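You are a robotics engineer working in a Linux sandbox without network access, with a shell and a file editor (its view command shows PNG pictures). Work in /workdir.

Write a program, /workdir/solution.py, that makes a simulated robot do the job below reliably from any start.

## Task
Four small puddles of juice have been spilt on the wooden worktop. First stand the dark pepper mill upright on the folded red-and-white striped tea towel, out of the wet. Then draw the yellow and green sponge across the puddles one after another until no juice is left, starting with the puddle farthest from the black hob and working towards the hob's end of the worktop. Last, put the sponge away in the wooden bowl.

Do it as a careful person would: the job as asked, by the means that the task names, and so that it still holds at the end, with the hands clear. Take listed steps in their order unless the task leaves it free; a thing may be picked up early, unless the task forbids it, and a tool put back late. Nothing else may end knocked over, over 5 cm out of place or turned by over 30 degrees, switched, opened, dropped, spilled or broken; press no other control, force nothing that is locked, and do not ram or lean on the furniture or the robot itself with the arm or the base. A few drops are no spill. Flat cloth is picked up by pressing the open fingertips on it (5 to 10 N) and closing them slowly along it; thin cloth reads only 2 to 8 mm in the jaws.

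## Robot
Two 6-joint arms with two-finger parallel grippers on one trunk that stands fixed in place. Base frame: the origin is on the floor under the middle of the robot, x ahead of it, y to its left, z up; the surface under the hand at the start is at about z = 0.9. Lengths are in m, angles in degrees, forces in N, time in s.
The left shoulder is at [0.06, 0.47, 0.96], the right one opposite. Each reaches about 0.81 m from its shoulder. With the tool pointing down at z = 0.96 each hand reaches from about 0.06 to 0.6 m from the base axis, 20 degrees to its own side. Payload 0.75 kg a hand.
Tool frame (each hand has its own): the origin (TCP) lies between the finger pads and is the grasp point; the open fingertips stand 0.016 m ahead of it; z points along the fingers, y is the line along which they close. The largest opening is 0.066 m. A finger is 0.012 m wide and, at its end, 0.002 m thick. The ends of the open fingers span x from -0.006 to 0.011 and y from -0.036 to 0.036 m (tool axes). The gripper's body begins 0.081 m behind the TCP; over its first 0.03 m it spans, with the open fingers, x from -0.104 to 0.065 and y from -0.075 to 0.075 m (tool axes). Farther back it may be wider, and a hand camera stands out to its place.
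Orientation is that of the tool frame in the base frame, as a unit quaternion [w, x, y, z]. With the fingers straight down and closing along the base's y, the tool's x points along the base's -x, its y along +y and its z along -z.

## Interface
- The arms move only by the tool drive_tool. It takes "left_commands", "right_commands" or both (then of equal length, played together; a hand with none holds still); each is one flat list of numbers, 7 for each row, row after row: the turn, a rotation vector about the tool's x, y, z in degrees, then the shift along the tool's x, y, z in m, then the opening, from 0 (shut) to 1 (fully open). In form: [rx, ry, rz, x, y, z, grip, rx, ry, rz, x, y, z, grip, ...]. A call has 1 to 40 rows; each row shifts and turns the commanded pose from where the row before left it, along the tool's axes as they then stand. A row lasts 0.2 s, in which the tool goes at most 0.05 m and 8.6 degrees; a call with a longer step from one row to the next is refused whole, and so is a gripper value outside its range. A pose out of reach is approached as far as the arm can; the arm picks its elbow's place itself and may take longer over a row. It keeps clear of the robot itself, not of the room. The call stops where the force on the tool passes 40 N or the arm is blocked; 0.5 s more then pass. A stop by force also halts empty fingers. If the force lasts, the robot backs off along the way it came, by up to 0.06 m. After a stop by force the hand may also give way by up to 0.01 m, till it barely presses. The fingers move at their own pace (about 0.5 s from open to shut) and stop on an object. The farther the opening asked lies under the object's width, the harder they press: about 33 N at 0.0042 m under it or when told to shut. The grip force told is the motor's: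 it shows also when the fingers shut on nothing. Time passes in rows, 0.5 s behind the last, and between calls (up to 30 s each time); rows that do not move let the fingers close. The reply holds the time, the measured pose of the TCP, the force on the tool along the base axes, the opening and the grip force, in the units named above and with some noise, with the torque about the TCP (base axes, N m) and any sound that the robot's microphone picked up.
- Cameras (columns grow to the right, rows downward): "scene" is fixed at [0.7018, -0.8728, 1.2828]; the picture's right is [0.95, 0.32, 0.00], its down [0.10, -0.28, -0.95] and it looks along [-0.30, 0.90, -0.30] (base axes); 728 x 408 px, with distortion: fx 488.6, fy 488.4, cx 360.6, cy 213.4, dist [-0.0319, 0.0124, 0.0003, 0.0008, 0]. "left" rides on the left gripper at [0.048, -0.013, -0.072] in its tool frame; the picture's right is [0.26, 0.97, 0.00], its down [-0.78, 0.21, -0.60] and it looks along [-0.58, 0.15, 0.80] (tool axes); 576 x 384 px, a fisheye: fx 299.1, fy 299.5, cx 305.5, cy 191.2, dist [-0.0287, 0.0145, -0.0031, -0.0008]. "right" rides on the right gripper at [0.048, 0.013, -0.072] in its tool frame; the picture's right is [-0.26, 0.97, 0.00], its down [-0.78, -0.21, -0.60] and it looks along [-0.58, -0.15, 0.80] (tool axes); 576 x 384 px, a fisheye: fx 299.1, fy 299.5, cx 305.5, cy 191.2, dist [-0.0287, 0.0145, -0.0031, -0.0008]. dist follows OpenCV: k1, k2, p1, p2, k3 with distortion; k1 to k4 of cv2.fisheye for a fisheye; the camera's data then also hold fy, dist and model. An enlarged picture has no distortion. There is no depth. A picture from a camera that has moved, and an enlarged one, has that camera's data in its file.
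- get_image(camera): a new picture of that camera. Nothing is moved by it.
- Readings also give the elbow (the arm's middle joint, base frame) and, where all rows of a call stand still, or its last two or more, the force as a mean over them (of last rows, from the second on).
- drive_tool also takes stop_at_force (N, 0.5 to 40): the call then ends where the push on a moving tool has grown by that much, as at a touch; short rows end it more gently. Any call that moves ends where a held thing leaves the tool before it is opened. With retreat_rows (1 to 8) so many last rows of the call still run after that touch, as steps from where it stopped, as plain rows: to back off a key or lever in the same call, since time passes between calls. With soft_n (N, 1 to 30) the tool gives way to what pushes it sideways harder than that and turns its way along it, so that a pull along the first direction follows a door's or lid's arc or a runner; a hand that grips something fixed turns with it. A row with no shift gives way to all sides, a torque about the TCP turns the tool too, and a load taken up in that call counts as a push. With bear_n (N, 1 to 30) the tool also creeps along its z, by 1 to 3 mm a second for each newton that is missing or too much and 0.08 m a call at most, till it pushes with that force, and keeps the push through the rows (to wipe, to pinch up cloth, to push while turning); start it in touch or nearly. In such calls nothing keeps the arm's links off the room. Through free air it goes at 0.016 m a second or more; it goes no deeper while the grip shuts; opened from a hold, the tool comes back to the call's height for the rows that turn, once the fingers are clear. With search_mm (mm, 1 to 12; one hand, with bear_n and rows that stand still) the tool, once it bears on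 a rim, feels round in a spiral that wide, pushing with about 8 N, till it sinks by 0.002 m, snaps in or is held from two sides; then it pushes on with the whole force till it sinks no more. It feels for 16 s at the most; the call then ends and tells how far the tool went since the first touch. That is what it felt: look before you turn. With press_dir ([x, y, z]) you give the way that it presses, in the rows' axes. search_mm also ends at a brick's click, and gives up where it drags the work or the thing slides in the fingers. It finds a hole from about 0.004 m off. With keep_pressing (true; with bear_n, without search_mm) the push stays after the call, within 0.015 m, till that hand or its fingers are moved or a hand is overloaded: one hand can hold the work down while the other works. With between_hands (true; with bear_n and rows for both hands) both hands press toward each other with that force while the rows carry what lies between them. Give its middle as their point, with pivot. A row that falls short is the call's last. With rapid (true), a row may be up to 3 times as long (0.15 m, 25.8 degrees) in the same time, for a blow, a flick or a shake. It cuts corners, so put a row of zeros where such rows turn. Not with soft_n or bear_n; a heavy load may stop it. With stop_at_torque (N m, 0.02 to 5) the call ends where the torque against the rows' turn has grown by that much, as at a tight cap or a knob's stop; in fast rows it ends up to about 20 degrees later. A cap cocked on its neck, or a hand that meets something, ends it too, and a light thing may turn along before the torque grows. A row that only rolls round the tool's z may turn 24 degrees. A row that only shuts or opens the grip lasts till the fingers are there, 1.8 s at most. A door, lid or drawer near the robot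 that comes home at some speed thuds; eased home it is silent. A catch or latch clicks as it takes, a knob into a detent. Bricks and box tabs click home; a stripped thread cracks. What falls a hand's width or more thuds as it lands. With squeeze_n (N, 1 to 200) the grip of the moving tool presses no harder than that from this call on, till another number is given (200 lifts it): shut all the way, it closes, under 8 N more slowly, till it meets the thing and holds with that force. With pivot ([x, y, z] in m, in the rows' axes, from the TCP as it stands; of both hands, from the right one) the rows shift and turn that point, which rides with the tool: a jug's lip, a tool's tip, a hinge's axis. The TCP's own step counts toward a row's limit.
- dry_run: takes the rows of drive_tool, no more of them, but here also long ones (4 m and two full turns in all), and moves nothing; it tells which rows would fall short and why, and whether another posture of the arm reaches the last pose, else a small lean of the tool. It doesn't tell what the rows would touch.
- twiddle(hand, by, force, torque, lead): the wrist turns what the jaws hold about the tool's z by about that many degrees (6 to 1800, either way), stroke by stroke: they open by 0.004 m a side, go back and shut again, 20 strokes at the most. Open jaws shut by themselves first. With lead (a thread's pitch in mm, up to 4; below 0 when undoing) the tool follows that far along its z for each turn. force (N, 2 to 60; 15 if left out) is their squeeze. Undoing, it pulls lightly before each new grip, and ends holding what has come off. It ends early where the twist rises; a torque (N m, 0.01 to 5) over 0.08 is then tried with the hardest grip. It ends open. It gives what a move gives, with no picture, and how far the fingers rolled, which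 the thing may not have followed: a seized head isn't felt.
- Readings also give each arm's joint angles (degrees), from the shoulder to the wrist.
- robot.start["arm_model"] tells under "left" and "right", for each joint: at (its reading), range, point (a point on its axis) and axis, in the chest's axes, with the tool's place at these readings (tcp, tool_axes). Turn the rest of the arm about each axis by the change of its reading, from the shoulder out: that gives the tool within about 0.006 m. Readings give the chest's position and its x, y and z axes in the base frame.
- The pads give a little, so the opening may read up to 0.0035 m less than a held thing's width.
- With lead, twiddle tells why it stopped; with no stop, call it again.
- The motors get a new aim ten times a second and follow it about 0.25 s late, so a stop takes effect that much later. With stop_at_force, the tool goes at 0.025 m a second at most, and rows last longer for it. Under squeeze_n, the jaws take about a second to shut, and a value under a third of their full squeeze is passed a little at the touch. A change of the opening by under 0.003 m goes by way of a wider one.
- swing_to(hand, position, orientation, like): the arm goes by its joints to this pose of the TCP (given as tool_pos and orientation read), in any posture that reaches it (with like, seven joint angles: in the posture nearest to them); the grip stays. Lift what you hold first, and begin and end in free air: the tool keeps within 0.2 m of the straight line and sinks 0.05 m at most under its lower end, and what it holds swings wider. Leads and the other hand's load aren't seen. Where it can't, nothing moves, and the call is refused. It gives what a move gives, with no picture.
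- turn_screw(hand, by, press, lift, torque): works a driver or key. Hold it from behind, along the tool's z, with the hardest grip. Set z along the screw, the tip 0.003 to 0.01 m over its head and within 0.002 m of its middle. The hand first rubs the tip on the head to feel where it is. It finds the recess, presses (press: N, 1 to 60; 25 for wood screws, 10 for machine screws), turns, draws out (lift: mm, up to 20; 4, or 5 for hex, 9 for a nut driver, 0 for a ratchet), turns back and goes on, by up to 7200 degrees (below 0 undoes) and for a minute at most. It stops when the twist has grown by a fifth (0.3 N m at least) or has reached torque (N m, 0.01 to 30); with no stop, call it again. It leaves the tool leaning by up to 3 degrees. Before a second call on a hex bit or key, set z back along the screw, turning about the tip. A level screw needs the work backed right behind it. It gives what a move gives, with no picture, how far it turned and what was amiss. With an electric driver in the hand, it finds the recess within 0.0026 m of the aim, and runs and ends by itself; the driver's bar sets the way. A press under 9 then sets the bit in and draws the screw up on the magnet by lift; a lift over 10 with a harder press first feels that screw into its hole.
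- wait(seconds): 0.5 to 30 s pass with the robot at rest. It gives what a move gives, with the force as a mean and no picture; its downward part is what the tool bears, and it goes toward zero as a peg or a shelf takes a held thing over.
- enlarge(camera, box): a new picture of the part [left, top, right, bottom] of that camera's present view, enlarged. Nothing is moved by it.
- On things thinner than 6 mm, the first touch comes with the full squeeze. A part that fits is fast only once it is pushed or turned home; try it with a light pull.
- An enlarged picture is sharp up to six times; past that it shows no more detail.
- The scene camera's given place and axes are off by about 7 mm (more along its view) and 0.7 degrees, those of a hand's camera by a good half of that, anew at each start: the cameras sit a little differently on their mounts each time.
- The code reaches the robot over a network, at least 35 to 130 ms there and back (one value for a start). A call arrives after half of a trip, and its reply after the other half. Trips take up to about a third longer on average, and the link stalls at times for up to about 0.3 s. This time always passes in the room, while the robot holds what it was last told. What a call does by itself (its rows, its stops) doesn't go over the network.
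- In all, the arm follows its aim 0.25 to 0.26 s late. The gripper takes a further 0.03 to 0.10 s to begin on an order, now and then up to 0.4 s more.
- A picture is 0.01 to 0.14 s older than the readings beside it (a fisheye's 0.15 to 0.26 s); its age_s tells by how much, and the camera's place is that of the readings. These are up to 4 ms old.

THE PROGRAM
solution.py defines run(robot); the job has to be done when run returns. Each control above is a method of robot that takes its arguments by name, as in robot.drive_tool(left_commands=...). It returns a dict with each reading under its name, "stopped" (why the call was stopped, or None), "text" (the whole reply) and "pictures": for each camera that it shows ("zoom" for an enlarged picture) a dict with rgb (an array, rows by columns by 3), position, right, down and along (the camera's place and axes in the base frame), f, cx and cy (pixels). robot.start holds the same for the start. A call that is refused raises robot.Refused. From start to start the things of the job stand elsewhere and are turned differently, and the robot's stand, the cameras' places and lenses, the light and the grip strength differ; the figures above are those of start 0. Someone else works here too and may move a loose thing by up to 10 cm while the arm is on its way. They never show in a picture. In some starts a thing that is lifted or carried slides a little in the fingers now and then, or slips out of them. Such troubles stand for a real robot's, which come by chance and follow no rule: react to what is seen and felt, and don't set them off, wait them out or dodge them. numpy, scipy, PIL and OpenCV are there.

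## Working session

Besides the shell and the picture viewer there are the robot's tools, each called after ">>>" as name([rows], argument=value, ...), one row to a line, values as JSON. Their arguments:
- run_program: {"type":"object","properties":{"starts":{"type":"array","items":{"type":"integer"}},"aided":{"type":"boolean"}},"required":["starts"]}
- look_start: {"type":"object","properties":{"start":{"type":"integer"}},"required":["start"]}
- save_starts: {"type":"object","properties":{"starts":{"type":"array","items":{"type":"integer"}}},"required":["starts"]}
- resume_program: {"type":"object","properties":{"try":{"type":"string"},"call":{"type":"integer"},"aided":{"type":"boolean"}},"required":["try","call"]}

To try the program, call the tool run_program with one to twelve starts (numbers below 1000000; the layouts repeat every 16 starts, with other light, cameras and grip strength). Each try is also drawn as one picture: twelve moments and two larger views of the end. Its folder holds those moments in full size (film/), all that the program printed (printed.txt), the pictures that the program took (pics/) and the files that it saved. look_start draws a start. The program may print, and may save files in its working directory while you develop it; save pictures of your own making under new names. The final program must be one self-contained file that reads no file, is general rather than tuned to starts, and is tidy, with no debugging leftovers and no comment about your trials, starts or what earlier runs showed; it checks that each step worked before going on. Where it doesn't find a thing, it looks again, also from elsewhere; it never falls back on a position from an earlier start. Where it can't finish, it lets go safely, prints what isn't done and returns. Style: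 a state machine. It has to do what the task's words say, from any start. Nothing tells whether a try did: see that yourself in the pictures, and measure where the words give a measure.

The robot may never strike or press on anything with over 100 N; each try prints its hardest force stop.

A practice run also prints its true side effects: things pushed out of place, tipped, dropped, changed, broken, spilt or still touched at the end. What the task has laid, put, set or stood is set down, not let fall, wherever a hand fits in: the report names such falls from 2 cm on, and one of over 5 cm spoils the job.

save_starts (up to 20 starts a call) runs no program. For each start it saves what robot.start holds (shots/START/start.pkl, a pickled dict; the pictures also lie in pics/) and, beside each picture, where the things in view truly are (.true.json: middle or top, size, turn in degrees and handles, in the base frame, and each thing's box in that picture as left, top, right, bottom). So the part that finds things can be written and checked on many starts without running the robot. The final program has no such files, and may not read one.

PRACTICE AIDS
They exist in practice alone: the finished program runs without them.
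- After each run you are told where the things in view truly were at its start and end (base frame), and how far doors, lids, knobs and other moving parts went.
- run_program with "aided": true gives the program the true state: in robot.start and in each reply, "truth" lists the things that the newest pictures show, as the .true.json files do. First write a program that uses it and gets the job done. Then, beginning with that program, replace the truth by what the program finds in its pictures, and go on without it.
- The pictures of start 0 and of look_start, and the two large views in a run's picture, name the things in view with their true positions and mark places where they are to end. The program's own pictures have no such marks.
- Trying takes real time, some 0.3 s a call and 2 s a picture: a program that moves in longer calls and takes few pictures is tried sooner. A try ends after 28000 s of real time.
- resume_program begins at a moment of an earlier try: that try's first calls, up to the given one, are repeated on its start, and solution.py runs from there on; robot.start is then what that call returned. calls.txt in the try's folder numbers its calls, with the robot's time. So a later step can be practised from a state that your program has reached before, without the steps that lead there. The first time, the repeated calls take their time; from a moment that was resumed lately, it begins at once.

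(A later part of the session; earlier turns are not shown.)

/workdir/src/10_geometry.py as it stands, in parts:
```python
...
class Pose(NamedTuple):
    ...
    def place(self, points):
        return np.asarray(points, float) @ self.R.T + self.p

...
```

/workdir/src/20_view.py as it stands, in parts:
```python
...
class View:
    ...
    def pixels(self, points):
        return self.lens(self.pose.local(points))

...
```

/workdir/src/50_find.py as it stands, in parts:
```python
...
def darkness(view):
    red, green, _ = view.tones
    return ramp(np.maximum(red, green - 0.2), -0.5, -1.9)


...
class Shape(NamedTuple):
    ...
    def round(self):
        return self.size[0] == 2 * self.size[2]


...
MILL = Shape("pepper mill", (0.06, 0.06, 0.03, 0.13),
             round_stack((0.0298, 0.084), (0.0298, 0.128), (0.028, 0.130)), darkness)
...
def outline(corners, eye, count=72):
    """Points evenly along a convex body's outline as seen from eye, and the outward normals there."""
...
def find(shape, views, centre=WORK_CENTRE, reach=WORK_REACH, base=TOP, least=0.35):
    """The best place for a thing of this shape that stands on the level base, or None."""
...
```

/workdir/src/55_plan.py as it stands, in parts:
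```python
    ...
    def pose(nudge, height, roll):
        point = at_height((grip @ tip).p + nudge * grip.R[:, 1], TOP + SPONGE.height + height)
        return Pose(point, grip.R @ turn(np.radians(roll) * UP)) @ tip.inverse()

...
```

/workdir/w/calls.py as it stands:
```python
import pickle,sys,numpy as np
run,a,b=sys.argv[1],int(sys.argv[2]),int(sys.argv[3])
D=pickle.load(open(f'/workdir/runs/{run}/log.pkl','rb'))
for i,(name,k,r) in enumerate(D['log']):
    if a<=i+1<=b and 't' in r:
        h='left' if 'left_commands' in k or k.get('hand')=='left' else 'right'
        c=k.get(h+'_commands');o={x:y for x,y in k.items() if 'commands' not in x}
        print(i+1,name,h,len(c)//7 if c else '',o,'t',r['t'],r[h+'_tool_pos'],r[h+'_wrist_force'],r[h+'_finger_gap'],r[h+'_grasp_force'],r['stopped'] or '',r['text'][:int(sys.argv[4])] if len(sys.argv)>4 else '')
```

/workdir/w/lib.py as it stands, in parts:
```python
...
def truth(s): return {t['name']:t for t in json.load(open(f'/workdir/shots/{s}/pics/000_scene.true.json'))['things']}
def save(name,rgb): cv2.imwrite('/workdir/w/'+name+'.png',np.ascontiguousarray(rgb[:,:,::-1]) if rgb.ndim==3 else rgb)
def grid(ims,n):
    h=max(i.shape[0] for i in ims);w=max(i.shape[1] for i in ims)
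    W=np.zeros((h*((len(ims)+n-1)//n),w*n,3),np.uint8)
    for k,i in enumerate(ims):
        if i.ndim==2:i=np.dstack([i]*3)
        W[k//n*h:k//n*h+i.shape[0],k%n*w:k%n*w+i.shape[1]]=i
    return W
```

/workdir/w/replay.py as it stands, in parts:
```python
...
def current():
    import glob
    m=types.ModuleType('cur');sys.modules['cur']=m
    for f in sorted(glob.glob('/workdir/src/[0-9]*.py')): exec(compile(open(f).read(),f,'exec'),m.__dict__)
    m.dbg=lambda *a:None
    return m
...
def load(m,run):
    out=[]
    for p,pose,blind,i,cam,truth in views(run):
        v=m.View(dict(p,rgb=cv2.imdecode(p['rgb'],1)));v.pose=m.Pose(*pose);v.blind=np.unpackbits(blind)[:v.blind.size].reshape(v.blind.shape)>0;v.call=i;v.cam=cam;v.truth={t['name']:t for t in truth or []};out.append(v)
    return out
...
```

```bash
cd /workdir && cat src/60_job*
```

```text
# ---------------------------------------------------------------- the job

class Job:
    """The state machine. Each state does one step, checks it and returns the next state."""

    SURVEY = [((0.26, 0.52, 1.17), 0, 8), ((0.30, 0.37, 1.16), 0, 3), ((0.38, 0.22, 1.13), -15, 12),
              ((0.38, 0.05, 1.08), -25, 24), ((0.33, -0.03, 1.08), -70, 35)]    # for the left hand
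    PUDDLES = 4
    STROKES = 5         # over one puddle
    PATIENCE = 24       # visits to one state

    def __init__(self, robot):
        self.robot = robot
        self.arms = self.left, self.right = Arm(robot, "left"), Arm(robot, "right")
        self.worktop = Worktop()
        self.scene_fix = None       # from the scene camera's given pose to its true one
        self.things = {}            # the last sighting of each, by name
        self.puddles = None         # those still to wipe, in their order
        self.remnant = None         # what a stroke has left of the first
        self.strokes = 0            # over it so far
        self.shoves = 0             # since the sponge was last gripped
        self.juice_stayed = False
        self.plan = None
        self.mill_done = self.sponge_done = False
        self.visits = Counter()

    def run(self):
        state = self.choose
        while state:
            self.visits[state] += 1
            if self.visits[state] > self.PATIENCE and state != self.choose:
                state = self.give_up
            dbg("==", state.__name__)
            try:
                state = state()
            except (Setback, self.robot.Refused) as setback:
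                print(f"{state.__name__}: {setback}")
                state = None if state == self.give_up else self.recover
        self.report()

    def report(self):
        undone = [text for done, text in ((self.mill_done, "the pepper mill is not on the towel"),
                                          (self.puddles == [] and not self.juice_stayed, "not all juice is wiped up"),
                                          (self.sponge_done, "the sponge is not in the bowl")) if not done]
        print("Not done: " + "; ".join(undone) + "." if undone else "Done.")

    # -- seeing

    def thing(self, shape):
        return self.things[shape.name]

    def obstacles(self, *but):
        skipped = [shape.name for shape in (*but, self.left.held, self.right.held) if shape]
        return [thing for name, thing in self.things.items() if name not in skipped]

    def without_arms(self, view, arms):
        for arm in arms:
            points, radii = arm.body(arm.pose)
            view.hide(points, radii + 0.014)
        return view

    def hand_view(self, arm):
        return self.without_arms(arm.look(self.worktop), [other for other in self.arms if other is not arm])

    def scene_view(self):
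        view = View(self.robot.get_image(camera="scene")["pictures"]["scene"])
        view.pose = self.scene_fix @ view.given
        return self.without_arms(view, self.arms)

    def close_up(self, camera, view, point, radius):
        zoom = View(self.robot.enlarge(camera=camera, box=view.box(point, radius))["pictures"]["zoom"])
        zoom.pose = view.pose @ view.given.inverse() @ zoom.given
        return zoom

    def sight(self, shape, views, reach=0.16):
        """Find a thing near where it was last seen. Returns how far off it is, or None."""
        last, towel = self.thing(shape), self.thing(TOWEL)
        found = find(shape, views, last.p, reach, last.p[2])
        if found and shape is not TOWEL:
            base = TOP + TOWEL.height * (towel.beside(found.p) < 0)
            if base != found.p[2]:
                found = find(shape, views, found.p, 0.06, base)
        if not found:
            return None
        twist = wrapped(found.yaw - last.yaw, 180)
        self.things[shape.name] = found._replace(yaw=last.yaw + twist)
        return span(found.p, last.p) + abs(twist) / 1000 * (shape is SPONGE)

    def look_for(self, shape, *arms):
        """Find a thing afresh with these hands and the scene camera, if need be from other sides."""
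        views = []
        for swing, reach in ((0, 0.16), (20, 0.25), (-20, 0.5)):
            for arm in arms:
                self.travel(arm, vantage(arm, self.thing(shape).p, swing * arm.side))
                views.append(self.hand_view(arm))
            shift = self.sight(shape, views + [self.scene_view()], reach)
            if shift is not None:
                return shift
        raise Setback(f"the {shape.name} is not to be seen")

    def seen_in_place(self, arm, shape, tolerance):
        """Look from where the hand is. Returns whether the thing still is where the plan has it."""
        shift = self.sight(shape, [self.hand_view(arm)])
        if shift is None or shift > tolerance:
            self.back_off(arm)
        if shift is None:
            self.look_for(shape, arm)
        return shift is not None and shift <= tolerance

    # -- moving

    def travel(self, arm, pose, speed=0.16):
        if max(np.divide(arm.true(arm.aim).apart(pose), (0.002, 1))) > 1:
            arm.move(*arm.route(pose, self.obstacles()), speed=speed, pause=2)

    def survey_pose(self, arm, index, shift=0.0):
        (x, y, z), heading, tilt = self.SURVEY[index]
        return Pose.aimed((x + shift, arm.side * y, z + shift), arm.side * heading, tilt)

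    def park(self, arm):
        self.travel(arm, self.survey_pose(arm, 0), 0.2)

    def back_off(self, arm):
        """Draw the empty hand out along its fingers from what is between or under them."""
        pose = arm.true(arm.aim)
        if pose.p[2] < TOP + 0.13:
            arm.move(pose.shifted(-0.075 * pose.R[:, 2]), speed=0.06)

    def leave_sponge(self):
        """Open the jaws and rise. If the sponge stays wedged in them, they go back and work it loose."""
        arm = self.right
        rest = arm.true(arm.aim)
        arm.let_go()
        for twist in (6, -6, 12, -12):
            before = greenness(arm.snap()) > 0.5
            arm.move(rest.drawn_back(0, 0.03), speed=0.04, pause=2)
            after = greenness(arm.snap()) > 0.5
            dbg("overlap", (before & after).sum() / (before | after).sum(), peek(self, arm, "sponge"))
            if (before & after).sum() <= 0.45 * (before | after).sum():
                return
            arm.move(rest, Pose.aimed(rest.p, rest.heading + twist, rest.tilt), rest, speed=0.04)
        raise Setback("the sponge sticks in the open fingers")

    def wiping_reach(self):
        return max([span(puddle.mean(0), self.right.chain.shoulder) + 0.025 for puddle in self.puddles], default=0.6)

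    # -- states

    def choose(self):
        if self.puddles is None:
            return self.survey
        if not self.mill_done:
            return self.carry_mill if self.left.held else self.approach_mill
        if self.sponge_done:
            return self.finish
        if not self.right.held:
            return self.approach_sponge
        return self.wipe if self.puddles else self.stow_sponge

    def survey(self):
        """Look over the worktop with both hands, calibrate them on its grain and find everything."""
        shift = (0.0, -0.03, 0.02)[(self.visits[self.survey] - 1) % 3]
        for arm in self.arms:
            self.park(arm)
        scene, views = View(self.robot.get_image(camera="scene")["pictures"]["scene"]), {}
        for arm in self.arms:
            views[arm] = []
            for index in range(len(self.SURVEY)):
                arm.move(self.survey_pose(arm, index, shift), pause=2)
                views[arm].append(arm.snap())
            self.park(arm)
        self.worktop = Worktop()
        if not calibrate(self.arms, self.worktop, views, [scene]):
            raise Setback("the pictures of the worktop do not fit together")
        self.scene_fix = scene.pose @ scene.given.inverse()
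        views = views[self.left] + views[self.right]
        for shape in (MILL, TOWEL, SPONGE, BOWL):
            found = find(shape, views + [scene])
            if not found:
                raise Setback(f"the {shape.name} is not to be seen")
            self.things[shape.name] = found
        puddles, hob = find_puddles(views, self.obstacles())[:self.PUDDLES], find_hob(views)
        if len(puddles) < self.PUDDLES or hob is None:
            raise Setback("the puddles or the hob are not to be seen")
        self.puddles = sorted(puddles, key=lambda puddle: -span(puddle.mean(0), hob))
        return self.choose

    def approach_mill(self):
        self.park(self.right)
        self.plan = plan_mill_grip(self.left, self.thing(MILL), self.obstacles(MILL))
        self.travel(self.left, self.left.eased(self.plan.drawn_back(0.125, 0.085)))
        return self.grip_mill if self.seen_in_place(self.left, MILL, 0.015) else self.approach_mill

    def grip_mill(self):
        arm = self.left

        def grip():
            return Pose(at_height(self.thing(MILL).p, self.plan.p[2]), self.plan.R)

        arm.move(grip().drawn_back(0.062, 0.025), speed=0.08, pause=2)
        if not self.seen_in_place(arm, MILL, 0.007):
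            return self.approach_mill
        arm.move(grip().drawn_back(0.042, 0.012), speed=0.05)
        arm.settle(grip().drawn_back(0.042, 0.012))
        arm.move(grip(), speed=0.04, pause=1)
        dbg("at", (arm.pose.p - grip().p) * 1000)
        if not arm.take(self.thing(MILL), 0.0, 0.15) or arm.gap < 0.05:
            arm.let_go()
            raise Setback("the grip missed the pepper mill")
        dbg(peek(self, arm, "pepper mill"))
        return self.carry_mill

    def carry_mill(self):
        arm = self.left
        carrying = TOP + MILL_GRIP_HEIGHT + TOWEL.height + 0.024
        arm.move(Pose(at_height(arm.pose.p, carrying), arm.true(arm.aim).R), speed=0.05)
        dbg(peek(self, arm, "pepper mill"))
        for _ in range(4):
            self.plan = plan_mill_place(arm, self.thing(TOWEL), self.obstacles(TOWEL))
            arm.move(Pose(at_height(self.plan.p, carrying), self.plan.R), speed=0.07)
            dbg(peek(self, arm, "pepper mill"))
            if self.look_for(TOWEL, self.right) < 0.025:
                return self.place_mill
        raise Setback("the towel is not seen in one place")

    def place_mill(self):
        arm = self.left
        if not arm.set_down(self.plan):
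            raise Setback("the pepper mill did not touch down")
        dbg(peek(self, arm, "pepper mill"))
        self.things[MILL.name] = Sighting(MILL, at_height(arm.pose.p, TOP + TOWEL.height), 0.0)
        arm.let_go()
        arm.move(arm.true(arm.aim).drawn_back(0.05, 0.025), speed=0.05)
        arm.move(arm.eased(Pose.aimed(arm.pose.drawn_back(0.02, 0.1).p, arm.pose.heading, 25)), pause=2)
        return self.check_mill

    def check_mill(self):
        views = [self.hand_view(self.left), self.hand_view(self.right), self.scene_view()]
        self.sight(TOWEL, views)
        if self.sight(MILL, views) is None:
            self.look_for(MILL, *self.arms)
        self.mill_done = self.thing(TOWEL).beside(self.thing(MILL).p) < -0.04
        return self.choose

    def approach_sponge(self):
        """Plan a grip, or a shove if the sponge lies badly for one, and look at it from near by."""
        sponge, things = self.thing(SPONGE), self.obstacles(SPONGE)
        risk, first = plan_sponge_grip(self.right, sponge, things, self.wiping_reach())
        arm, last = self.right, None
        if risk > min(0.9 + 0.08 * self.shoves, 1.15):
            juice = [puddle.mean(0) for puddle in self.puddles]
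            arm, first, last = plan_shove(self.arms, self.right, sponge, things, juice, self.wiping_reach())
        dbg("plan", risk, arm.name, first.p, first.heading, first.tilt, last and (last.p.round(3), last.heading))
        self.plan = arm, sponge.pose.inverse() @ first, last
        self.park(self.left if arm is self.right else self.right)
        self.travel(arm, arm.eased(Pose.aimed(at_height(first.drawn_back(0.08, 0).p, TOP + 0.135),
                                              first.heading, min(first.tilt, 38))))
        if not self.seen_in_place(arm, SPONGE, 0.012):
            return self.approach_sponge
        return self.shove_sponge if last else self.grip_sponge

    def shove_sponge(self):
        arm, hold, last = self.plan
        arm.move((self.thing(SPONGE).pose @ hold).drawn_back(0.045, 0.04), speed=0.08, pause=2)
        if not self.seen_in_place(arm, SPONGE, 0.012):
            return self.approach_sponge
        first = self.thing(SPONGE).pose @ hold
        self.shoves += 1
        arm.set_grip(0.042)
        arm.move(first.drawn_back(0.005, 0.02), first, last, last.drawn_back(0, 0.02), speed=0.05)
        foot = last @ hold.inverse()
        self.things[SPONGE.name] = Sighting(SPONGE, at_height(foot.p, TOP), heading_of(foot.R[:, 0]))
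        arm.let_go()
        arm.move(arm.eased(Pose.aimed(last.drawn_back(0.08, 0.09).p, last.heading, 38)), pause=2)
        if self.sight(SPONGE, [self.hand_view(arm)]) is None:
            self.look_for(SPONGE, arm)
        return self.approach_sponge

    def grip_sponge(self):
        arm, hold, _ = self.plan
        arm.move((self.thing(SPONGE).pose @ hold).drawn_back(0.045, 0.05), speed=0.08, pause=2)
        if not self.seen_in_place(arm, SPONGE, 0.01):
            return self.approach_sponge
        way = straddle(self.thing(SPONGE).pose @ hold)
        arm.move(*way, speed=0.03)
        grip = self.plan = way[-1]
        dbg("at", (arm.pose.p - grip.p) * 1000)
        if arm.pose.p[2] - grip.p[2] > min(0.001 * self.visits[self.grip_sponge], 0.003):
            self.leave_sponge()
            raise Setback("a finger caught on the sponge's edge")
        if not arm.take(self.thing(SPONGE)._replace(p=(grip @ hold.inverse()).p), 0.042, 0.01):
            raise Setback("the grip missed the sponge")
        squeeze = arm.squeeze
        arm.move(grip.drawn_back(0.005, 0.02), speed=0.04)
        dbg(peek(self, arm, "sponge"))
        self.shoves = 0
        return self.choose if arm.squeeze > 0.7 * squeeze else self.regrip_sponge

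    def wipe(self):
        """Draw the sponge to and fro across the first puddle, then take it out of the way."""
        arm = self.right
        juice = self.puddles[0] if self.remnant is None else self.remnant
        start, end = plan_stroke(arm, juice, self.puddles[1:], self.obstacles())
        press = -(0.007 if self.strokes % 2 else 0.004) * UP
        self.travel(arm, start.drawn_back(0.005, 0.022), 0.1)
        arm.move(start.shifted(press), end.shifted(press), speed=0.05)
        dbg("pressed", (arm.pose.p - end.p) * 1000, peek(self, arm, "sponge"))
        arm.move(start.shifted(press), start.drawn_back(0.005, 0.025), speed=0.05)
        self.strokes += 1
        self.travel(arm, plan_withdrawal(arm, self.puddles[0], self.obstacles()), 0.1)
        return self.check_puddle

    def check_puddle(self):
        puddle, remains = self.puddles[0], []
        middle = puddle.mean(0)
        for swing in (-8, 10, -20):
            self.travel(self.left, vantage(self.left, middle, swing, 0.23, 0.55))
            views = {"left": self.hand_view(self.left), "scene": self.scene_view()}
            remains = [juice_left(self.close_up(name, view, middle, 0.09), puddle) for name, view in views.items()]
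            dbg("left", [None if part is None else len(part) for part in remains])
            remains = [part for part in remains if part is not None]
            if remains:
                break
        self.remnant = max(remains, key=len, default=puddle)
        dry = len(self.remnant) <= 15 * (self.strokes - 1)
        if not dry and self.strokes < self.STROKES:
            return self.wipe if self.strokes % 2 else self.regrip_sponge
        self.juice_stayed |= not dry
        self.puddles, self.remnant, self.strokes = self.puddles[1:], None, 0
        return self.choose

    def regrip_sponge(self):
        """Lay the sponge back where it was taken from, to grip it afresh."""
        arm = self.right
        self.travel(arm, self.plan.drawn_back(0.005, 0.025), 0.1)
        arm.move(self.plan.drawn_back(0, 0.005), speed=0.04)
        self.leave_sponge()
        self.back_off(arm)
        return self.approach_sponge

    def stow_sponge(self):
        arm = self.right
        self.look_for(BOWL, self.left)
        for _ in range(4):
            release = plan_release(arm, self.thing(BOWL))
            above = Pose(at_height(release.p, TOP + BOWL.height + 0.062), release.R)
            self.travel(arm, above.drawn_back(0.1, 0), 0.1)
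            if self.look_for(BOWL, self.left) < 0.012:
                break
        else:
            raise Setback("the bowl is not seen in one place")
        release = plan_release(arm, self.thing(BOWL))
        dbg("release", release.p, release.heading, release.tilt)
        arm.move(Pose(at_height(release.p, above.p[2]), release.R), speed=0.08)
        arm.move(release, speed=0.04, pause=1)
        dbg(peek(self, arm, "sponge"))
        self.things[SPONGE.name] = Sighting(SPONGE, self.thing(BOWL).p, release.heading)
        self.leave_sponge()
        arm.move(release.drawn_back(0.02, 0.07), speed=0.06)
        return self.check_sponge

    def check_sponge(self):
        """With the right hand away, the left one has to see the sponge's colours within the bowl."""
        self.park(self.right)
        self.look_for(BOWL, self.left)
        view, bowl = self.hand_view(self.left), self.thing(BOWL)
        red, green, _ = view.tones
        grid = plane(bowl.p, 0.07, 0.002, TOP + 0.055)
        inside = (view.sample((green - red > 0.15) & ~view.blind, grid) > 0.5) & (bowl.beside(grid) < -0.005)
        dbg("green", inside.sum() * 4)
        self.sponge_done = inside.sum() * 0.002 ** 2 > 0.3 * SPONGE.size[0] * SPONGE.size[1]
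        if not self.sponge_done:
            self.look_for(SPONGE, *self.arms)
        return self.choose

    def finish(self):
        for arm in self.arms:
            self.park(arm)

    def recover(self):
        """Free the hands that hold nothing, and find out where a lost thing has got to."""
        for arm in self.arms:
            if not (arm.held and arm.gripping):
                lost = arm.held
                if lost:
                    foot = (arm.pose @ arm.hold).p
                    self.things[lost.name] = self.thing(lost)._replace(p=at_height(foot, TOP))
                arm.let_go()
                self.back_off(arm)
                if lost:
                    self.look_for(lost, arm)
        return self.choose

    def give_up(self):
        for arm in self.arms:
            if arm.held:
                standing = arm.pose.p[2] - (arm.pose @ arm.hold).p[2] + TOP
                arm.set_down(Pose(at_height(arm.pose.p, standing), arm.pose.R))
            arm.let_go()
            self.back_off(arm)
            self.park(arm)


def run(robot):
    Job(robot).run()
```

```bash
cd /workdir && ls w runs && cat w/build.sh w/brief.sh w/replay.py w/t_m.py && cat w/dev*.py 2>/dev/null | head -80
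```

```text
runs:
002_start0
003_start0
003_start1
003_start4
003_start5
004_start8
004_start9
005_start14
006_start19
006_start24
006_start25
006_start30
006_start31
007_start0
007_start1
007_start6
008_start14
009_start12
009_start4
010_start13
011_start13
011_start7
012_start13
012_start7
013_start13
013_start14
013_start3
014_start13
014_start14
015_start15
015_start2
015_start6
015_start8

w:
a.png
b.png
brief.sh
build.sh
calls.py
common.py
dev_tail.py
fr.py
fr2.py
h0.png
h1.png
job.py
job1.py
job2.py
job3.py
job_survey.py
juice.pkl
juice2.pkl
kin.py
lib.py
m0.png
m1.png
m2.png
m3.png
poses0.pkl
poses1.pkl
poses4.pkl
poses5.pkl
r1.txt
r4.txt
r5.txt
reg.py
replay.py
sheet.py
t.py
t_d.py
t_find.py
t_g.py
t_g2.py
t_j.py
t_j2.py
t_k.py
t_m.py
tips.py
tips2.py
track.py
zooms.py
#!/bin/bash
# build.sh JOBFILE : development build;  build.sh final : the clean program
cd /workdir
if [ "$1" = final ]; then cat src/[0-9]*.py | grep -v '^ *dbg(' > solution.py
elif [ -z "$1" ]; then cat src/[0-9]*.py w/dev_tail.py > solution.py
else cat src/[0-5]*.py "$1" w/dev_tail.py > solution.py; fi
python3 -m py_compile solution.py
#!/bin/bash
# brief.sh RUNPREFIX : compact account of runs
for d in /workdir/runs/$1*; do echo "#### $(basename $d): $(tr '\n' '|' < $d/printed.txt | cut -c1-400)"
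python3 - $d <<'P'
import sys,re
out=[]
for l in open(sys.argv[1]+'/notes.txt'):
    m=re.match(r'\[(\d+)\] (.*)',l)
    if not m: out.append(l.strip()[:100]); continue
    c,t=m.groups();w=t.split()
    if not w: continue
    if w[0]=='==':
        if w[1]!='choose': out.append(f'{c}:{w[1].upper()}')
    elif w[0]=='find': out.append(f"{w[1] if w[1] not in('pepper','tea') else w[2]}q{w[-1]}")
    elif w[0]=='STOPPED':
        if 'left the tool' not in t: out.append('STOP('+t[-70:-38].strip()+')')
    elif w[0]=='at': out.append('dz'+t.strip(']').split()[-1][:4])
    elif w[0]=='took': out.append(f'took{w[1]}/{w[2]}')
    elif w[0]=='left': out.append(t.replace(' ',''))
    elif w[0] in('plan','stroke','overlap','green','cpu'): out.append(w[0]+w[1][:5]+(w[2][0] if w[0]=='plan' else ''))
    elif w[0]=='anchor': out.append('ANCHOR-REFUSED')
print(' '.join(out))
P
done
import pickle,cv2,sys,types,numpy as np
def unpack(r):
    r=dict(r);r['pictures']={k:dict(v,rgb=cv2.imdecode(v['rgb'],1)) for k,v in r.get('pictures',{}).items()};return r
class Done(BaseException): pass
class Replay:
    class Refused(Exception): pass
    def __init__(s,run):
        D=pickle.load(open(f'/workdir/runs/{run}/log.pkl','rb'));s.start=unpack(D['start']);s.log=D['log'];s.i=0;s.truth=None
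    def __getattr__(s,name):
        def call(**k):
            if s.i>=len(s.log) or s.log[s.i][0]!=name: raise Done(f'{s.i} {name}')
            s.i+=1;r=unpack(s.log[s.i-1][2])
            if r.get('truth'): s.truth={t['name']:t for t in r['truth']}
            return r
        return call
def module(path):
    m=types.ModuleType('sol');sys.modules['sol']=m;exec(compile(open(path).read(),path,'exec'),m.__dict__);return m
def current():
    import glob
    m=types.ModuleType('cur');sys.modules['cur']=m
    for f in sorted(glob.glob('/workdir/src/[0-9]*.py')): exec(compile(open(f).read(),f,'exec'),m.__dict__)
    m.dbg=lambda *a:None
    return m
def views(run):
    """all views of a run, posed as the run posed them (cached)"""
    import os
    f=f'/workdir/runs/{run}/views.pkl'
    if not os.path.exists(f):
        m=module(f'/workdir/runs/{run}/solution.py');V=[];init=m.View.__init__;r=Replay(run)
        def spy(s,p): init(s,p);V.append((s,p,r.i))
        m.View.__init__=spy;m._LOG=r.log
        try: m._run(r)
        except Done as e: print('diverged',e)
        except Exception as e: print('exc',repr(e))
        pickle.dump([(dict(p,rgb=cv2.imencode('.png',p['rgb'])[1]),tuple(v.pose),np.packbits(v.blind),i,r.log[i-1][1].get('camera'),r.log[i-1][2].get('truth')) for v,p,i in V if i>0 and r.log[i-1][0] in('get_image','enlarge')],open(f,'wb'))
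    return pickle.load(open(f,'rb'))
def load(m,run):
    out=[]
    for p,pose,blind,i,cam,truth in views(run):
        v=m.View(dict(p,rgb=cv2.imdecode(p['rgb'],1)));v.pose=m.Pose(*pose);v.blind=np.unpackbits(blind)[:v.blind.size].reshape(v.blind.shape)>0;v.call=i;v.cam=cam;v.truth={t['name']:t for t in truth or []};out.append(v)
    return out
if __name__=='__main__':
    for r in sys.argv[1:]: views(r)
from lib import *
import replay,sys
m=replay.current();ims=[]
for run,c in (('013_start13',32),('010_start13',32),('013_start14',32),('013_start3',32)):
    v=[v for v in replay.load(m,run) if v.call==c][0]
    t=np.array(v.truth['pepper mill']['centre'])
    s=m.find(m.MILL,[v],t,0.16);print(run,t,s.p.round(4),s.quality)
    im=v.rgb.copy();dk=np.dstack([(m.darkness(v)*255*np.where(v.blind,0.4,1)).astype(np.uint8)]*3)
    for I in (im,dk):
        pts,_=m.outline(s.pose.place(m.MILL.corners),v.pose.p)
        for u in v.pixels(pts): cv2.circle(I,(int(u[0]+.5),int(u[1]+.5)),1,(255,0,255),-1)
        ims.append(I[40:,120:560])
save('a',grid(ims,4))

# ---- development harness
import pickle as _pickle, time as _time, traceback as _tb
_LOG = []
_NOTES = []
def dbg(*a):
    _NOTES.append(f"[{sum(1 for _ in _LOG)}] " + " ".join(str(np.round(x, 4)) if isinstance(x, (np.ndarray, float)) else str(x) for x in a))
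def _pack(r):
    r = dict(r)
    r["pictures"] = {k: dict(v, rgb=cv2.imencode(".png", v["rgb"])[1]) for k, v in r.get("pictures", {}).items()}
    return r
class _Spy:
    def __init__(self, robot):
        self._r = robot; self.start = robot.start; self.Refused = robot.Refused; self.truth = None
    def __getattr__(self, name):
        def call(**k):
            r = getattr(self._r, name)(**k)
            _LOG.append((name, k, _pack(r)))
            if r.get("truth"): self.truth = {t["name"]: t for t in r["truth"]}
            if r.get("stopped"): dbg("STOPPED", r["stopped"])
            return r
        return call
_run = run
def run(robot):
    t = _time.process_time()
    try:
        _run(_Spy(robot))
    except Exception:
        dbg(_tb.format_exc()); print("CRASH", _tb.format_exc()[-400:])
    dbg("cpu", _time.process_time() - t)
    _pickle.dump(dict(start=_pack(robot.start), log=_LOG), open("log.pkl", "wb"))
    open("notes.txt", "w").write("\n".join(_NOTES) + "\n")
def peek(job, arm, name):
    if not job.robot.start.get("truth"): return ""
    job.robot.get_image(camera=arm.name)
    t = (job.robot.truth or {}).get(name)
    return t and {k: v for k, v in t.items() if k not in ("box", "name", "size")}, arm.pose.p.round(4), arm.gap, arm.squeeze
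```

```bash
cd /workdir && ls runs/015_start6 && head -60 runs/015_start6/notes.txt && python3 w/calls.py 015_start6 24 40
```

```text
calls.txt
film
film.png
log.pkl
notes.txt
pics
printed.txt
solution.py
[2] == choose
[2] == survey
[27] find pepper mill 11 [0.6326 0.1604 0.9   ] 0 0.6
[27] find tea towel 11 [0.3471 0.317  0.9   ] 74 0.47
[27] find sponge 11 [0.6379 0.0413 0.9   ] 91 0.74
[27] find bowl 11 [ 0.6038 -0.3644  0.9   ] 0 0.81
[27] puddles [(np.float64(0.96), [0.47, -0.114], 1480), (np.float64(0.96), [0.47, -0.026], 1408), (np.float64(0.96), [0.471, 0.064], 1404), (np.float64(0.94), [0.47, -0.207], 984)]
[27] black [([0.7, 0.88], 522), ([1.25, -0.85], 203), ([0.88, -1.25], 130), ([1.14, -1.25], 56), ([0.67, -0.6], 28)]
[27] == choose
[27] == approach_mill
[30] find pepper mill 1 [0.629  0.1623 0.9   ] 0 0.36
[30] == grip_mill
[32] find pepper mill 1 [0.6407 0.1584 0.9   ] 0 0.68
[33] == approach_mill
[35] find pepper mill 1 [0.6295 0.1625 0.9   ] 0 0.28
[38] find pepper mill 2 [0.6309 0.161  0.9   ] 0 0.58
[38] == approach_mill
[40] find pepper mill 1 [0.629  0.1624 0.9   ] 0 0.39
[40] == grip_mill
[42] find pepper mill 1 [0.6407 0.1586 0.9   ] 0 0.71
[43] == approach_mill
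[45] find pepper mill 1 [0.6295 0.1622 0.9   ] 0 0.3
[48] find pepper mill 2 [0.6308 0.1613 0.9   ] 0 0.61
[48] == approach_mill
[50] find pepper mill 1 [0.629  0.1622 0.9   ] 0 0.35
[53] find pepper mill 2 [0.6308 0.161  0.9   ] 0 0.57
[53] == approach_mill
[55] find pepper mill 1 [0.6292 0.1625 0.9   ] 0 0.37
[55] == grip_mill
[57] find pepper mill 1 [0.6407 0.1583 0.9   ] 0 0.71
[58] == approach_mill
[60] find pepper mill 1 [0.6294 0.1623 0.9   ] 0 0.3
[63] find pepper mill 2 [0.6307 0.1612 0.9   ] 0 0.59
[63] == approach_mill
[65] find pepper mill 1 [0.6295 0.1621 0.9   ] 0 0.29
[68] find pepper mill 2 [0.6308 0.1611 0.9   ] 0 0.59
[68] == approach_mill
[70] find pepper mill 1 [0.629  0.1619 0.9   ] 0 0.33
[73] find pepper mill 2 [0.6309 0.1612 0.9   ] 0 0.6
[73] == approach_mill
[75] find pepper mill 1 [0.6292 0.1623 0.9   ] 0 0.38
[75] == grip_mill
[77] find pepper mill 1 [0.6408 0.1581 0.9   ] 0 0.69
[78] == approach_mill
[80] find pepper mill 1 [0.6294 0.1619 0.9   ] 0 0.25
[83] find pepper mill 2 [0.6308 0.1609 0.9   ] 0 0.55
[83] == approach_mill
[85] find pepper mill 1 [0.629 0.162 0.9  ] 0 0.27
[88] find pepper mill 2 [0.6309 0.161  0.9   ] 0 0.58
[88] == approach_mill
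[90] find pepper mill 1 [0.6291 0.1619 0.9   ] 0 0.31
[93] find pepper mill 2 [0.6308 0.1611 0.9   ] 0 0.59
[93] == approach_mill
[95] find pepper mill 1 [0.6293 0.1622 0.9   ] 0 0.3
[98] find pepper mill 2 [0.6308 0.161  0.9   ] 0 0.6
[98] == approach_mill
[100] find pepper mill 1 [0.6291 0.1616 0.9   ] 0 0.26
[103] find pepper mill 2 [0.6309 0.1615 0.9   ] 0 0.61
[103] == approach_mill
[105] find pepper mill 1 [0.6294 0.1624 0.9   ] 0 0.3
25 drive_tool right 11 {} t 39.1 [0.3297, 0.0309, 1.0802] [-8.9, -16.2, -6.4] 0.066 0.1  
27 drive_tool right 22 {} t 44.8 [0.2597, -0.5212, 1.1716] [-5.9, 4.0, -13.3] 0.066 0.2  
28 drive_tool right 4 {} t 76.2 [0.2649, -0.5242, 1.1739] [-7.1, 2.7, -9.3] 0.066 0.0  
29 drive_tool left 16 {} t 81.0 [0.5201, 0.2272, 1.0439] [-12.7, 7.1, -3.3] 0.0661 0.1  
31 drive_tool left 9 {} t 84.2 [0.5752, 0.1991, 0.9827] [-13.8, 6.4, -0.2] 0.0661 0.1  
33 drive_tool left 8 {} t 87.4 [0.5293, 0.2252, 1.0358] [14.7, -8.5, -0.2] 0.0661 0.1  
34 drive_tool left 4 {} t 90.0 [0.5309, 0.2275, 1.0444] [5.9, -5.6, -3.6] 0.0661 0.1  
36 drive_tool left 10 {} t 94.1 [0.376, 0.3154, 1.1504] [0.1, -1.4, -7.6] 0.0661 0.0  
39 drive_tool left 9 {} t 99.3 [0.5192, 0.2297, 1.0441] [-11.3, 7.0, -2.4] 0.0661 0.1  
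```

```bash
cd /workdir/w && cat lib.py | head -30; (timeout 500 python3 replay.py 015_start6 & timeout 500 python3 replay.py 015_start15; wait) 2>&1 | tail; head -24 ../runs/015_start15/notes.txt
```

```text
import numpy as np, cv2, pickle, json
from scipy.spatial.transform import Rotation as Rot
class Cam:
    def __init__(s,d):
        s.rgb=d.get('rgb'); s.p=np.array(d['position'],float)
        M=np.array([d['right'],d['down'],d['along']],float).T
        u,_,v=np.linalg.svd(M); s.R=u@v
        s.f=np.array([d['f'],d.get('fy',d['f'])]); s.c=np.array([d['cx'],d['cy']]); s.model=d.get('model'); s.k=np.array(d.get('dist',[0]*5),float)
    def proj(s,P):
        return s.projc((np.asarray(P,float)-s.p)@s.R)
    def projc(s,q):
        if s.model=='fisheye':
            r=np.hypot(q[...,0],q[...,1]); t=np.arctan2(r,q[...,2]); k=s.k
            td=t*(1+k[0]*t**2+k[1]*t**4+k[2]*t**6+k[3]*t**8)
            xy=q[...,:2]*(td/np.maximum(r,1e-12))[...,None]
            xy=np.where((t>1.4)[...,None],1e3,xy)
        else:
            z=np.maximum(q[...,2],1e-6); x=q[...,0]/z;y=q[...,1]/z; r2=np.minimum(x*x+y*y,2);k=s.k
            g=1+k[0]*r2+k[1]*r2*r2+k[4]*r2**3
            xy=np.stack([x*g+2*k[2]*x*y+k[3]*(r2+2*x*x),y*g+k[2]*(r2+2*y*y)+2*k[3]*x*y],-1)
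        return xy*s.f+s.c
    def rayc(s,uv):
        d=(np.asarray(uv,float)-s.c)/s.f
        if s.model=='fisheye':
            td=np.linalg.norm(d,axis=-1);t=td.copy();k=s.k
            for _ in range(8): t=td/(1+k[0]*t**2+k[1]*t**4+k[2]*t**6+k[3]*t**8)
            return np.concatenate([d*(np.sin(t)/np.maximum(td,1e-12))[...,None],np.cos(t)[...,None]],-1)
        x=d.copy()
        for _ in range(8):
            q=np.concatenate([x,np.ones(x.shape[:-1]+(1,))],-1); x=x+d-(s.projc(q)-s.c)/s.f
Not done: the pepper mill is not on the towel; not all juice is wiped up; the sponge is not in the bowl.
Not done: the pepper mill is not on the towel; not all juice is wiped up; the sponge is not in the bowl.
[2] == choose
[2] == survey
[27] find pepper mill 11 [0.5747 0.1262 0.9   ] 0 0.6
[27] find tea towel 11 [0.3858 0.2623 0.9   ] 125 0.6
[27] find sponge 11 [ 0.5658 -0.1653  0.9   ] 186 0.76
[27] find bowl 11 [ 0.4825 -0.4218  0.9   ] 0 0.85
[27] puddles [(np.float64(0.99), [0.42, -0.153], 1836), (np.float64(1.0), [0.416, -0.065], 1652), (np.float64(1.0), [0.416, 0.024], 1608), (np.float64(0.97), [0.417, -0.244], 1524)]
[27] black [([1.23, -0.88], 331), ([0.64, -0.61], 66), ([1.36, -0.12], 21)]
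[27] == choose
[27] == approach_mill
[30] find pepper mill 1 [0.572  0.1279 0.9   ] 0 0.46
[30] == grip_mill
[32] find pepper mill 1 [0.58   0.1232 0.9   ] 0 0.7
[33] == approach_mill
[35] find pepper mill 1 [0.572  0.1279 0.9   ] 0 0.49
[35] == grip_mill
[37] find pepper mill 1 [0.5797 0.1233 0.9   ] 0 0.71
[38] == approach_mill
[40] find pepper mill 1 [0.5721 0.1281 0.9   ] 0 0.47
[40] == grip_mill
[42] find pepper mill 1 [0.5797 0.1233 0.9   ] 0 0.68
[43] == approach_mill
[45] find pepper mill 1 [0.572  0.1279 0.9   ] 0 0.49
[45] == grip_mill
```

```bash
cd /workdir/w && cat > t_m.py <<'E'
from lib import *
import replay,sys
m=replay.current();ims=[]
for run,c in (('015_start6',30),('015_start6',32),('015_start15',30),('015_start15',32)):
    v=[v for v in replay.load(m,run) if v.call==c][0]
    t=np.array(v.truth['pepper mill']['centre'])
    s=m.find(m.MILL,[v],t,0.16);print(run,t,s.p.round(4),s.quality)
    im=v.rgb.copy();dk=np.dstack([(m.darkness(v)*255*np.where(v.blind,0.4,1)).astype(np.uint8)]*3)
    for I in (im,dk):
        pts,_=m.outline(s.pose.place(m.MILL.corners),v.pose.p)
        I=cv2.resize(I,None,fx=2,fy=2)
        for u in v.pixels(pts): cv2.circle(I,(int(2*u[0]+1),int(2*u[1]+1)),1,(255,0,255),-1)
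        c=(2*v.pixels(t+[0,0,.04])).astype(int);c=np.clip(c,200,[1152-200,768-200])
        ims.append(I[c[1]-200:c[1]+200,c[0]-200:c[0]+200])
save('a',grid(ims,4))
E
python3 t_m.py; grep -h black ../runs/*/notes.txt | cut -c1-150
```

```text
015_start6 [0.632 0.172 0.937] [0.629  0.1623 0.9   ] 0.35760143068101674
015_start6 [0.632 0.172 0.937] [0.6407 0.1584 0.9   ] 0.6834290093845791
015_start15 [0.582 0.122 0.937] [0.572  0.1279 0.9   ] 0.4598486473162969
015_start15 [0.582 0.122 0.937] [0.58   0.1232 0.9   ] 0.7014814714590709
[27] black [([1.26, -0.76], 497), ([0.68, -0.48], 78)]
[27] black [([1.25, -0.77], 492), ([0.68, -0.47], 76), ([1.45, 0.02], 42)]
[27] black [([1.22, -0.82], 477), ([0.64, -0.52], 79), ([1.36, -0.04], 39)]
[27] black [([1.26, -0.77], 487), ([0.68, -0.48], 79), ([1.45, 0.02], 38)]
[27] black [([1.21, -0.82], 507), ([0.64, -0.52], 78), ([1.35, -0.03], 35), ([0.97, 0.46], 20)]
[27] black [([1.26, -0.77], 528), ([0.68, -0.48], 71)]
[27] black [([1.25, -0.89], 399), ([0.64, -0.62], 78), ([1.4, -0.13], 41)]
[27] black [([1.24, -0.9], 464), ([0.64, -0.62], 77), ([1.35, -0.13], 35), ([0.97, 0.35], 25)]
[27] black [([1.26, -0.77], 493), ([0.68, -0.47], 75), ([1.44, 0.02], 32)]
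[27] black [([1.24, -0.89], 422), ([1.4, -0.13], 88), ([0.64, -0.62], 77)]
[27] black [([1.23, -0.88], 331), ([0.64, -0.61], 66), ([1.36, -0.12], 21)]
[27] black [([1.24, -0.81], 708), ([0.92, -1.01], 56), ([0.64, -0.5], 52), ([1.44, 0.02], 39)]
[27] black [([0.7, 0.88], 522), ([1.25, -0.85], 203), ([0.88, -1.25], 130), ([1.14, -1.25], 56), ([0.67, -0.6], 28)]
[27] black [([1.24, -0.89], 380), ([0.63, -0.62], 67), ([1.35, -0.14], 34), ([0.97, 0.34], 20)]
```

View /workdir/w/a.png

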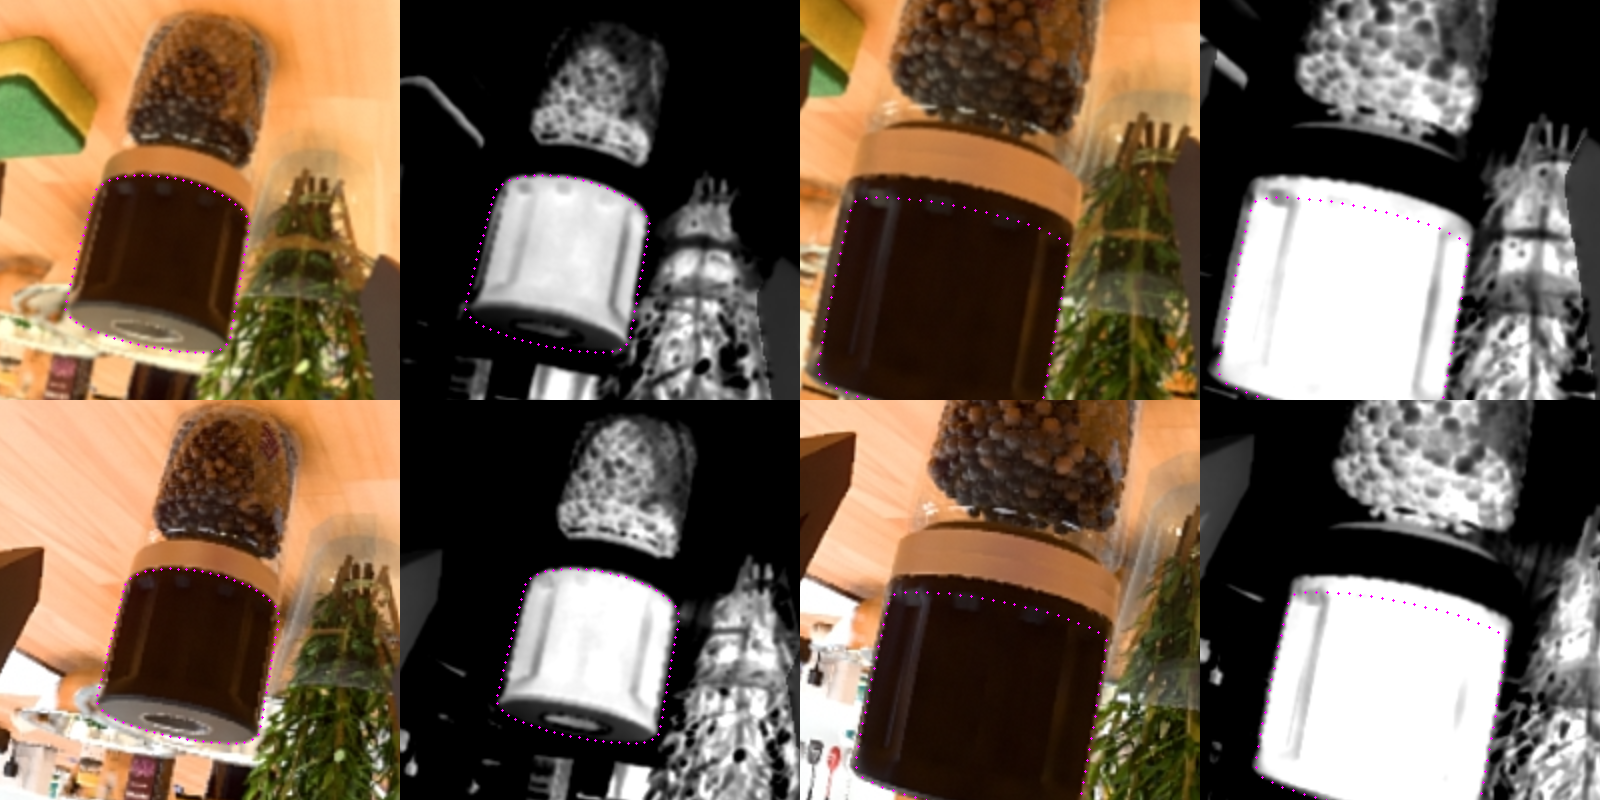

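```bash
cd /workdir/w && cat > t_m.py <<'E'
from lib import *
import replay,sys
m=replay.current();ims=[]
for run,c in (('015_start6',32),('015_start15',32),('013_start13',32),('013_start3',32)):
    v=[v for v in replay.load(m,run) if v.call==c][0]
    t=np.array(v.truth['pepper mill']['centre'])
    s=m.find(m.MILL,[v],t,0.16);print(run,t,s.p.round(4),s.quality,v.pose.p.round(4),v.given.p.round(4),v.truth['pepper mill'])
    im=v.rgb.copy();dk=np.dstack([(m.darkness(v)*255*np.where(v.blind,0.4,1)).astype(np.uint8)]*3)
    for I in (im,dk):
        pts,_=m.outline(s.pose.place(m.MILL.corners),v.pose.p)
        for u in v.pixels(pts): cv2.circle(I,(int(u[0]+.5),int(u[1]+.5)),1,(255,0,255),-1)
        ims.append(I[:,100:500])
save('a',grid(ims,4))
ims=[]
for run in ('015_start6','015_start15'):
    V=replay.load(m,run)[:11]
    for v in V:
        if v.cam=='scene' or v in (V[1],V[2],V[5],V[9],V[10]): ims.append(cv2.resize(v.rgb,(540,340)))
save('b',grid(ims,3))
E
python3 t_m.py
```

```text
015_start6 [0.632 0.172 0.937] [0.6407 0.1584 0.9   ] 0.6834290093845791 [0.4964 0.2242 1.0123] [0.4973 0.231  1.0067] {'name': 'pepper mill', 'centre': [0.632, 0.172, 0.937], 'size': [0.06, 0.06, 0.074], 'yaw': -40.0, 'tilt': 0, 'foot_top_z': [0.9, 0.974]}
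015_start15 [0.582 0.122 0.937] [0.58   0.1232 0.9   ] 0.7014814714590709 [0.4419 0.2007 1.0116] [0.4468 0.1934 1.0083] {'name': 'pepper mill', 'centre': [0.582, 0.122, 0.937], 'size': [0.06, 0.06, 0.074], 'yaw': -40.0, 'tilt': 0, 'foot_top_z': [0.9, 0.974]}
013_start13 [0.632 0.272 0.937] [0.6274 0.2706 0.9   ] 0.75 [0.4916 0.3057 1.0066] [0.489  0.3111 1.0097] {'name': 'pepper mill', 'centre': [0.632, 0.272, 0.937], 'size': [0.06, 0.06, 0.074], 'yaw': -40.0, 'tilt': 0, 'foot_top_z': [0.9, 0.974]}
013_start3 [0.582 0.122 0.937] [0.5849 0.1227 0.9   ] 0.732392387257682 [0.4467 0.1918 1.0103] [0.4519 0.197  1.0098] {'name': 'pepper mill', 'centre': [0.582, 0.122, 0.937], 'size': [0.06, 0.06, 0.074], 'yaw': -40.0, 'tilt': 0, 'foot_top_z': [0.9, 0.974]}
```

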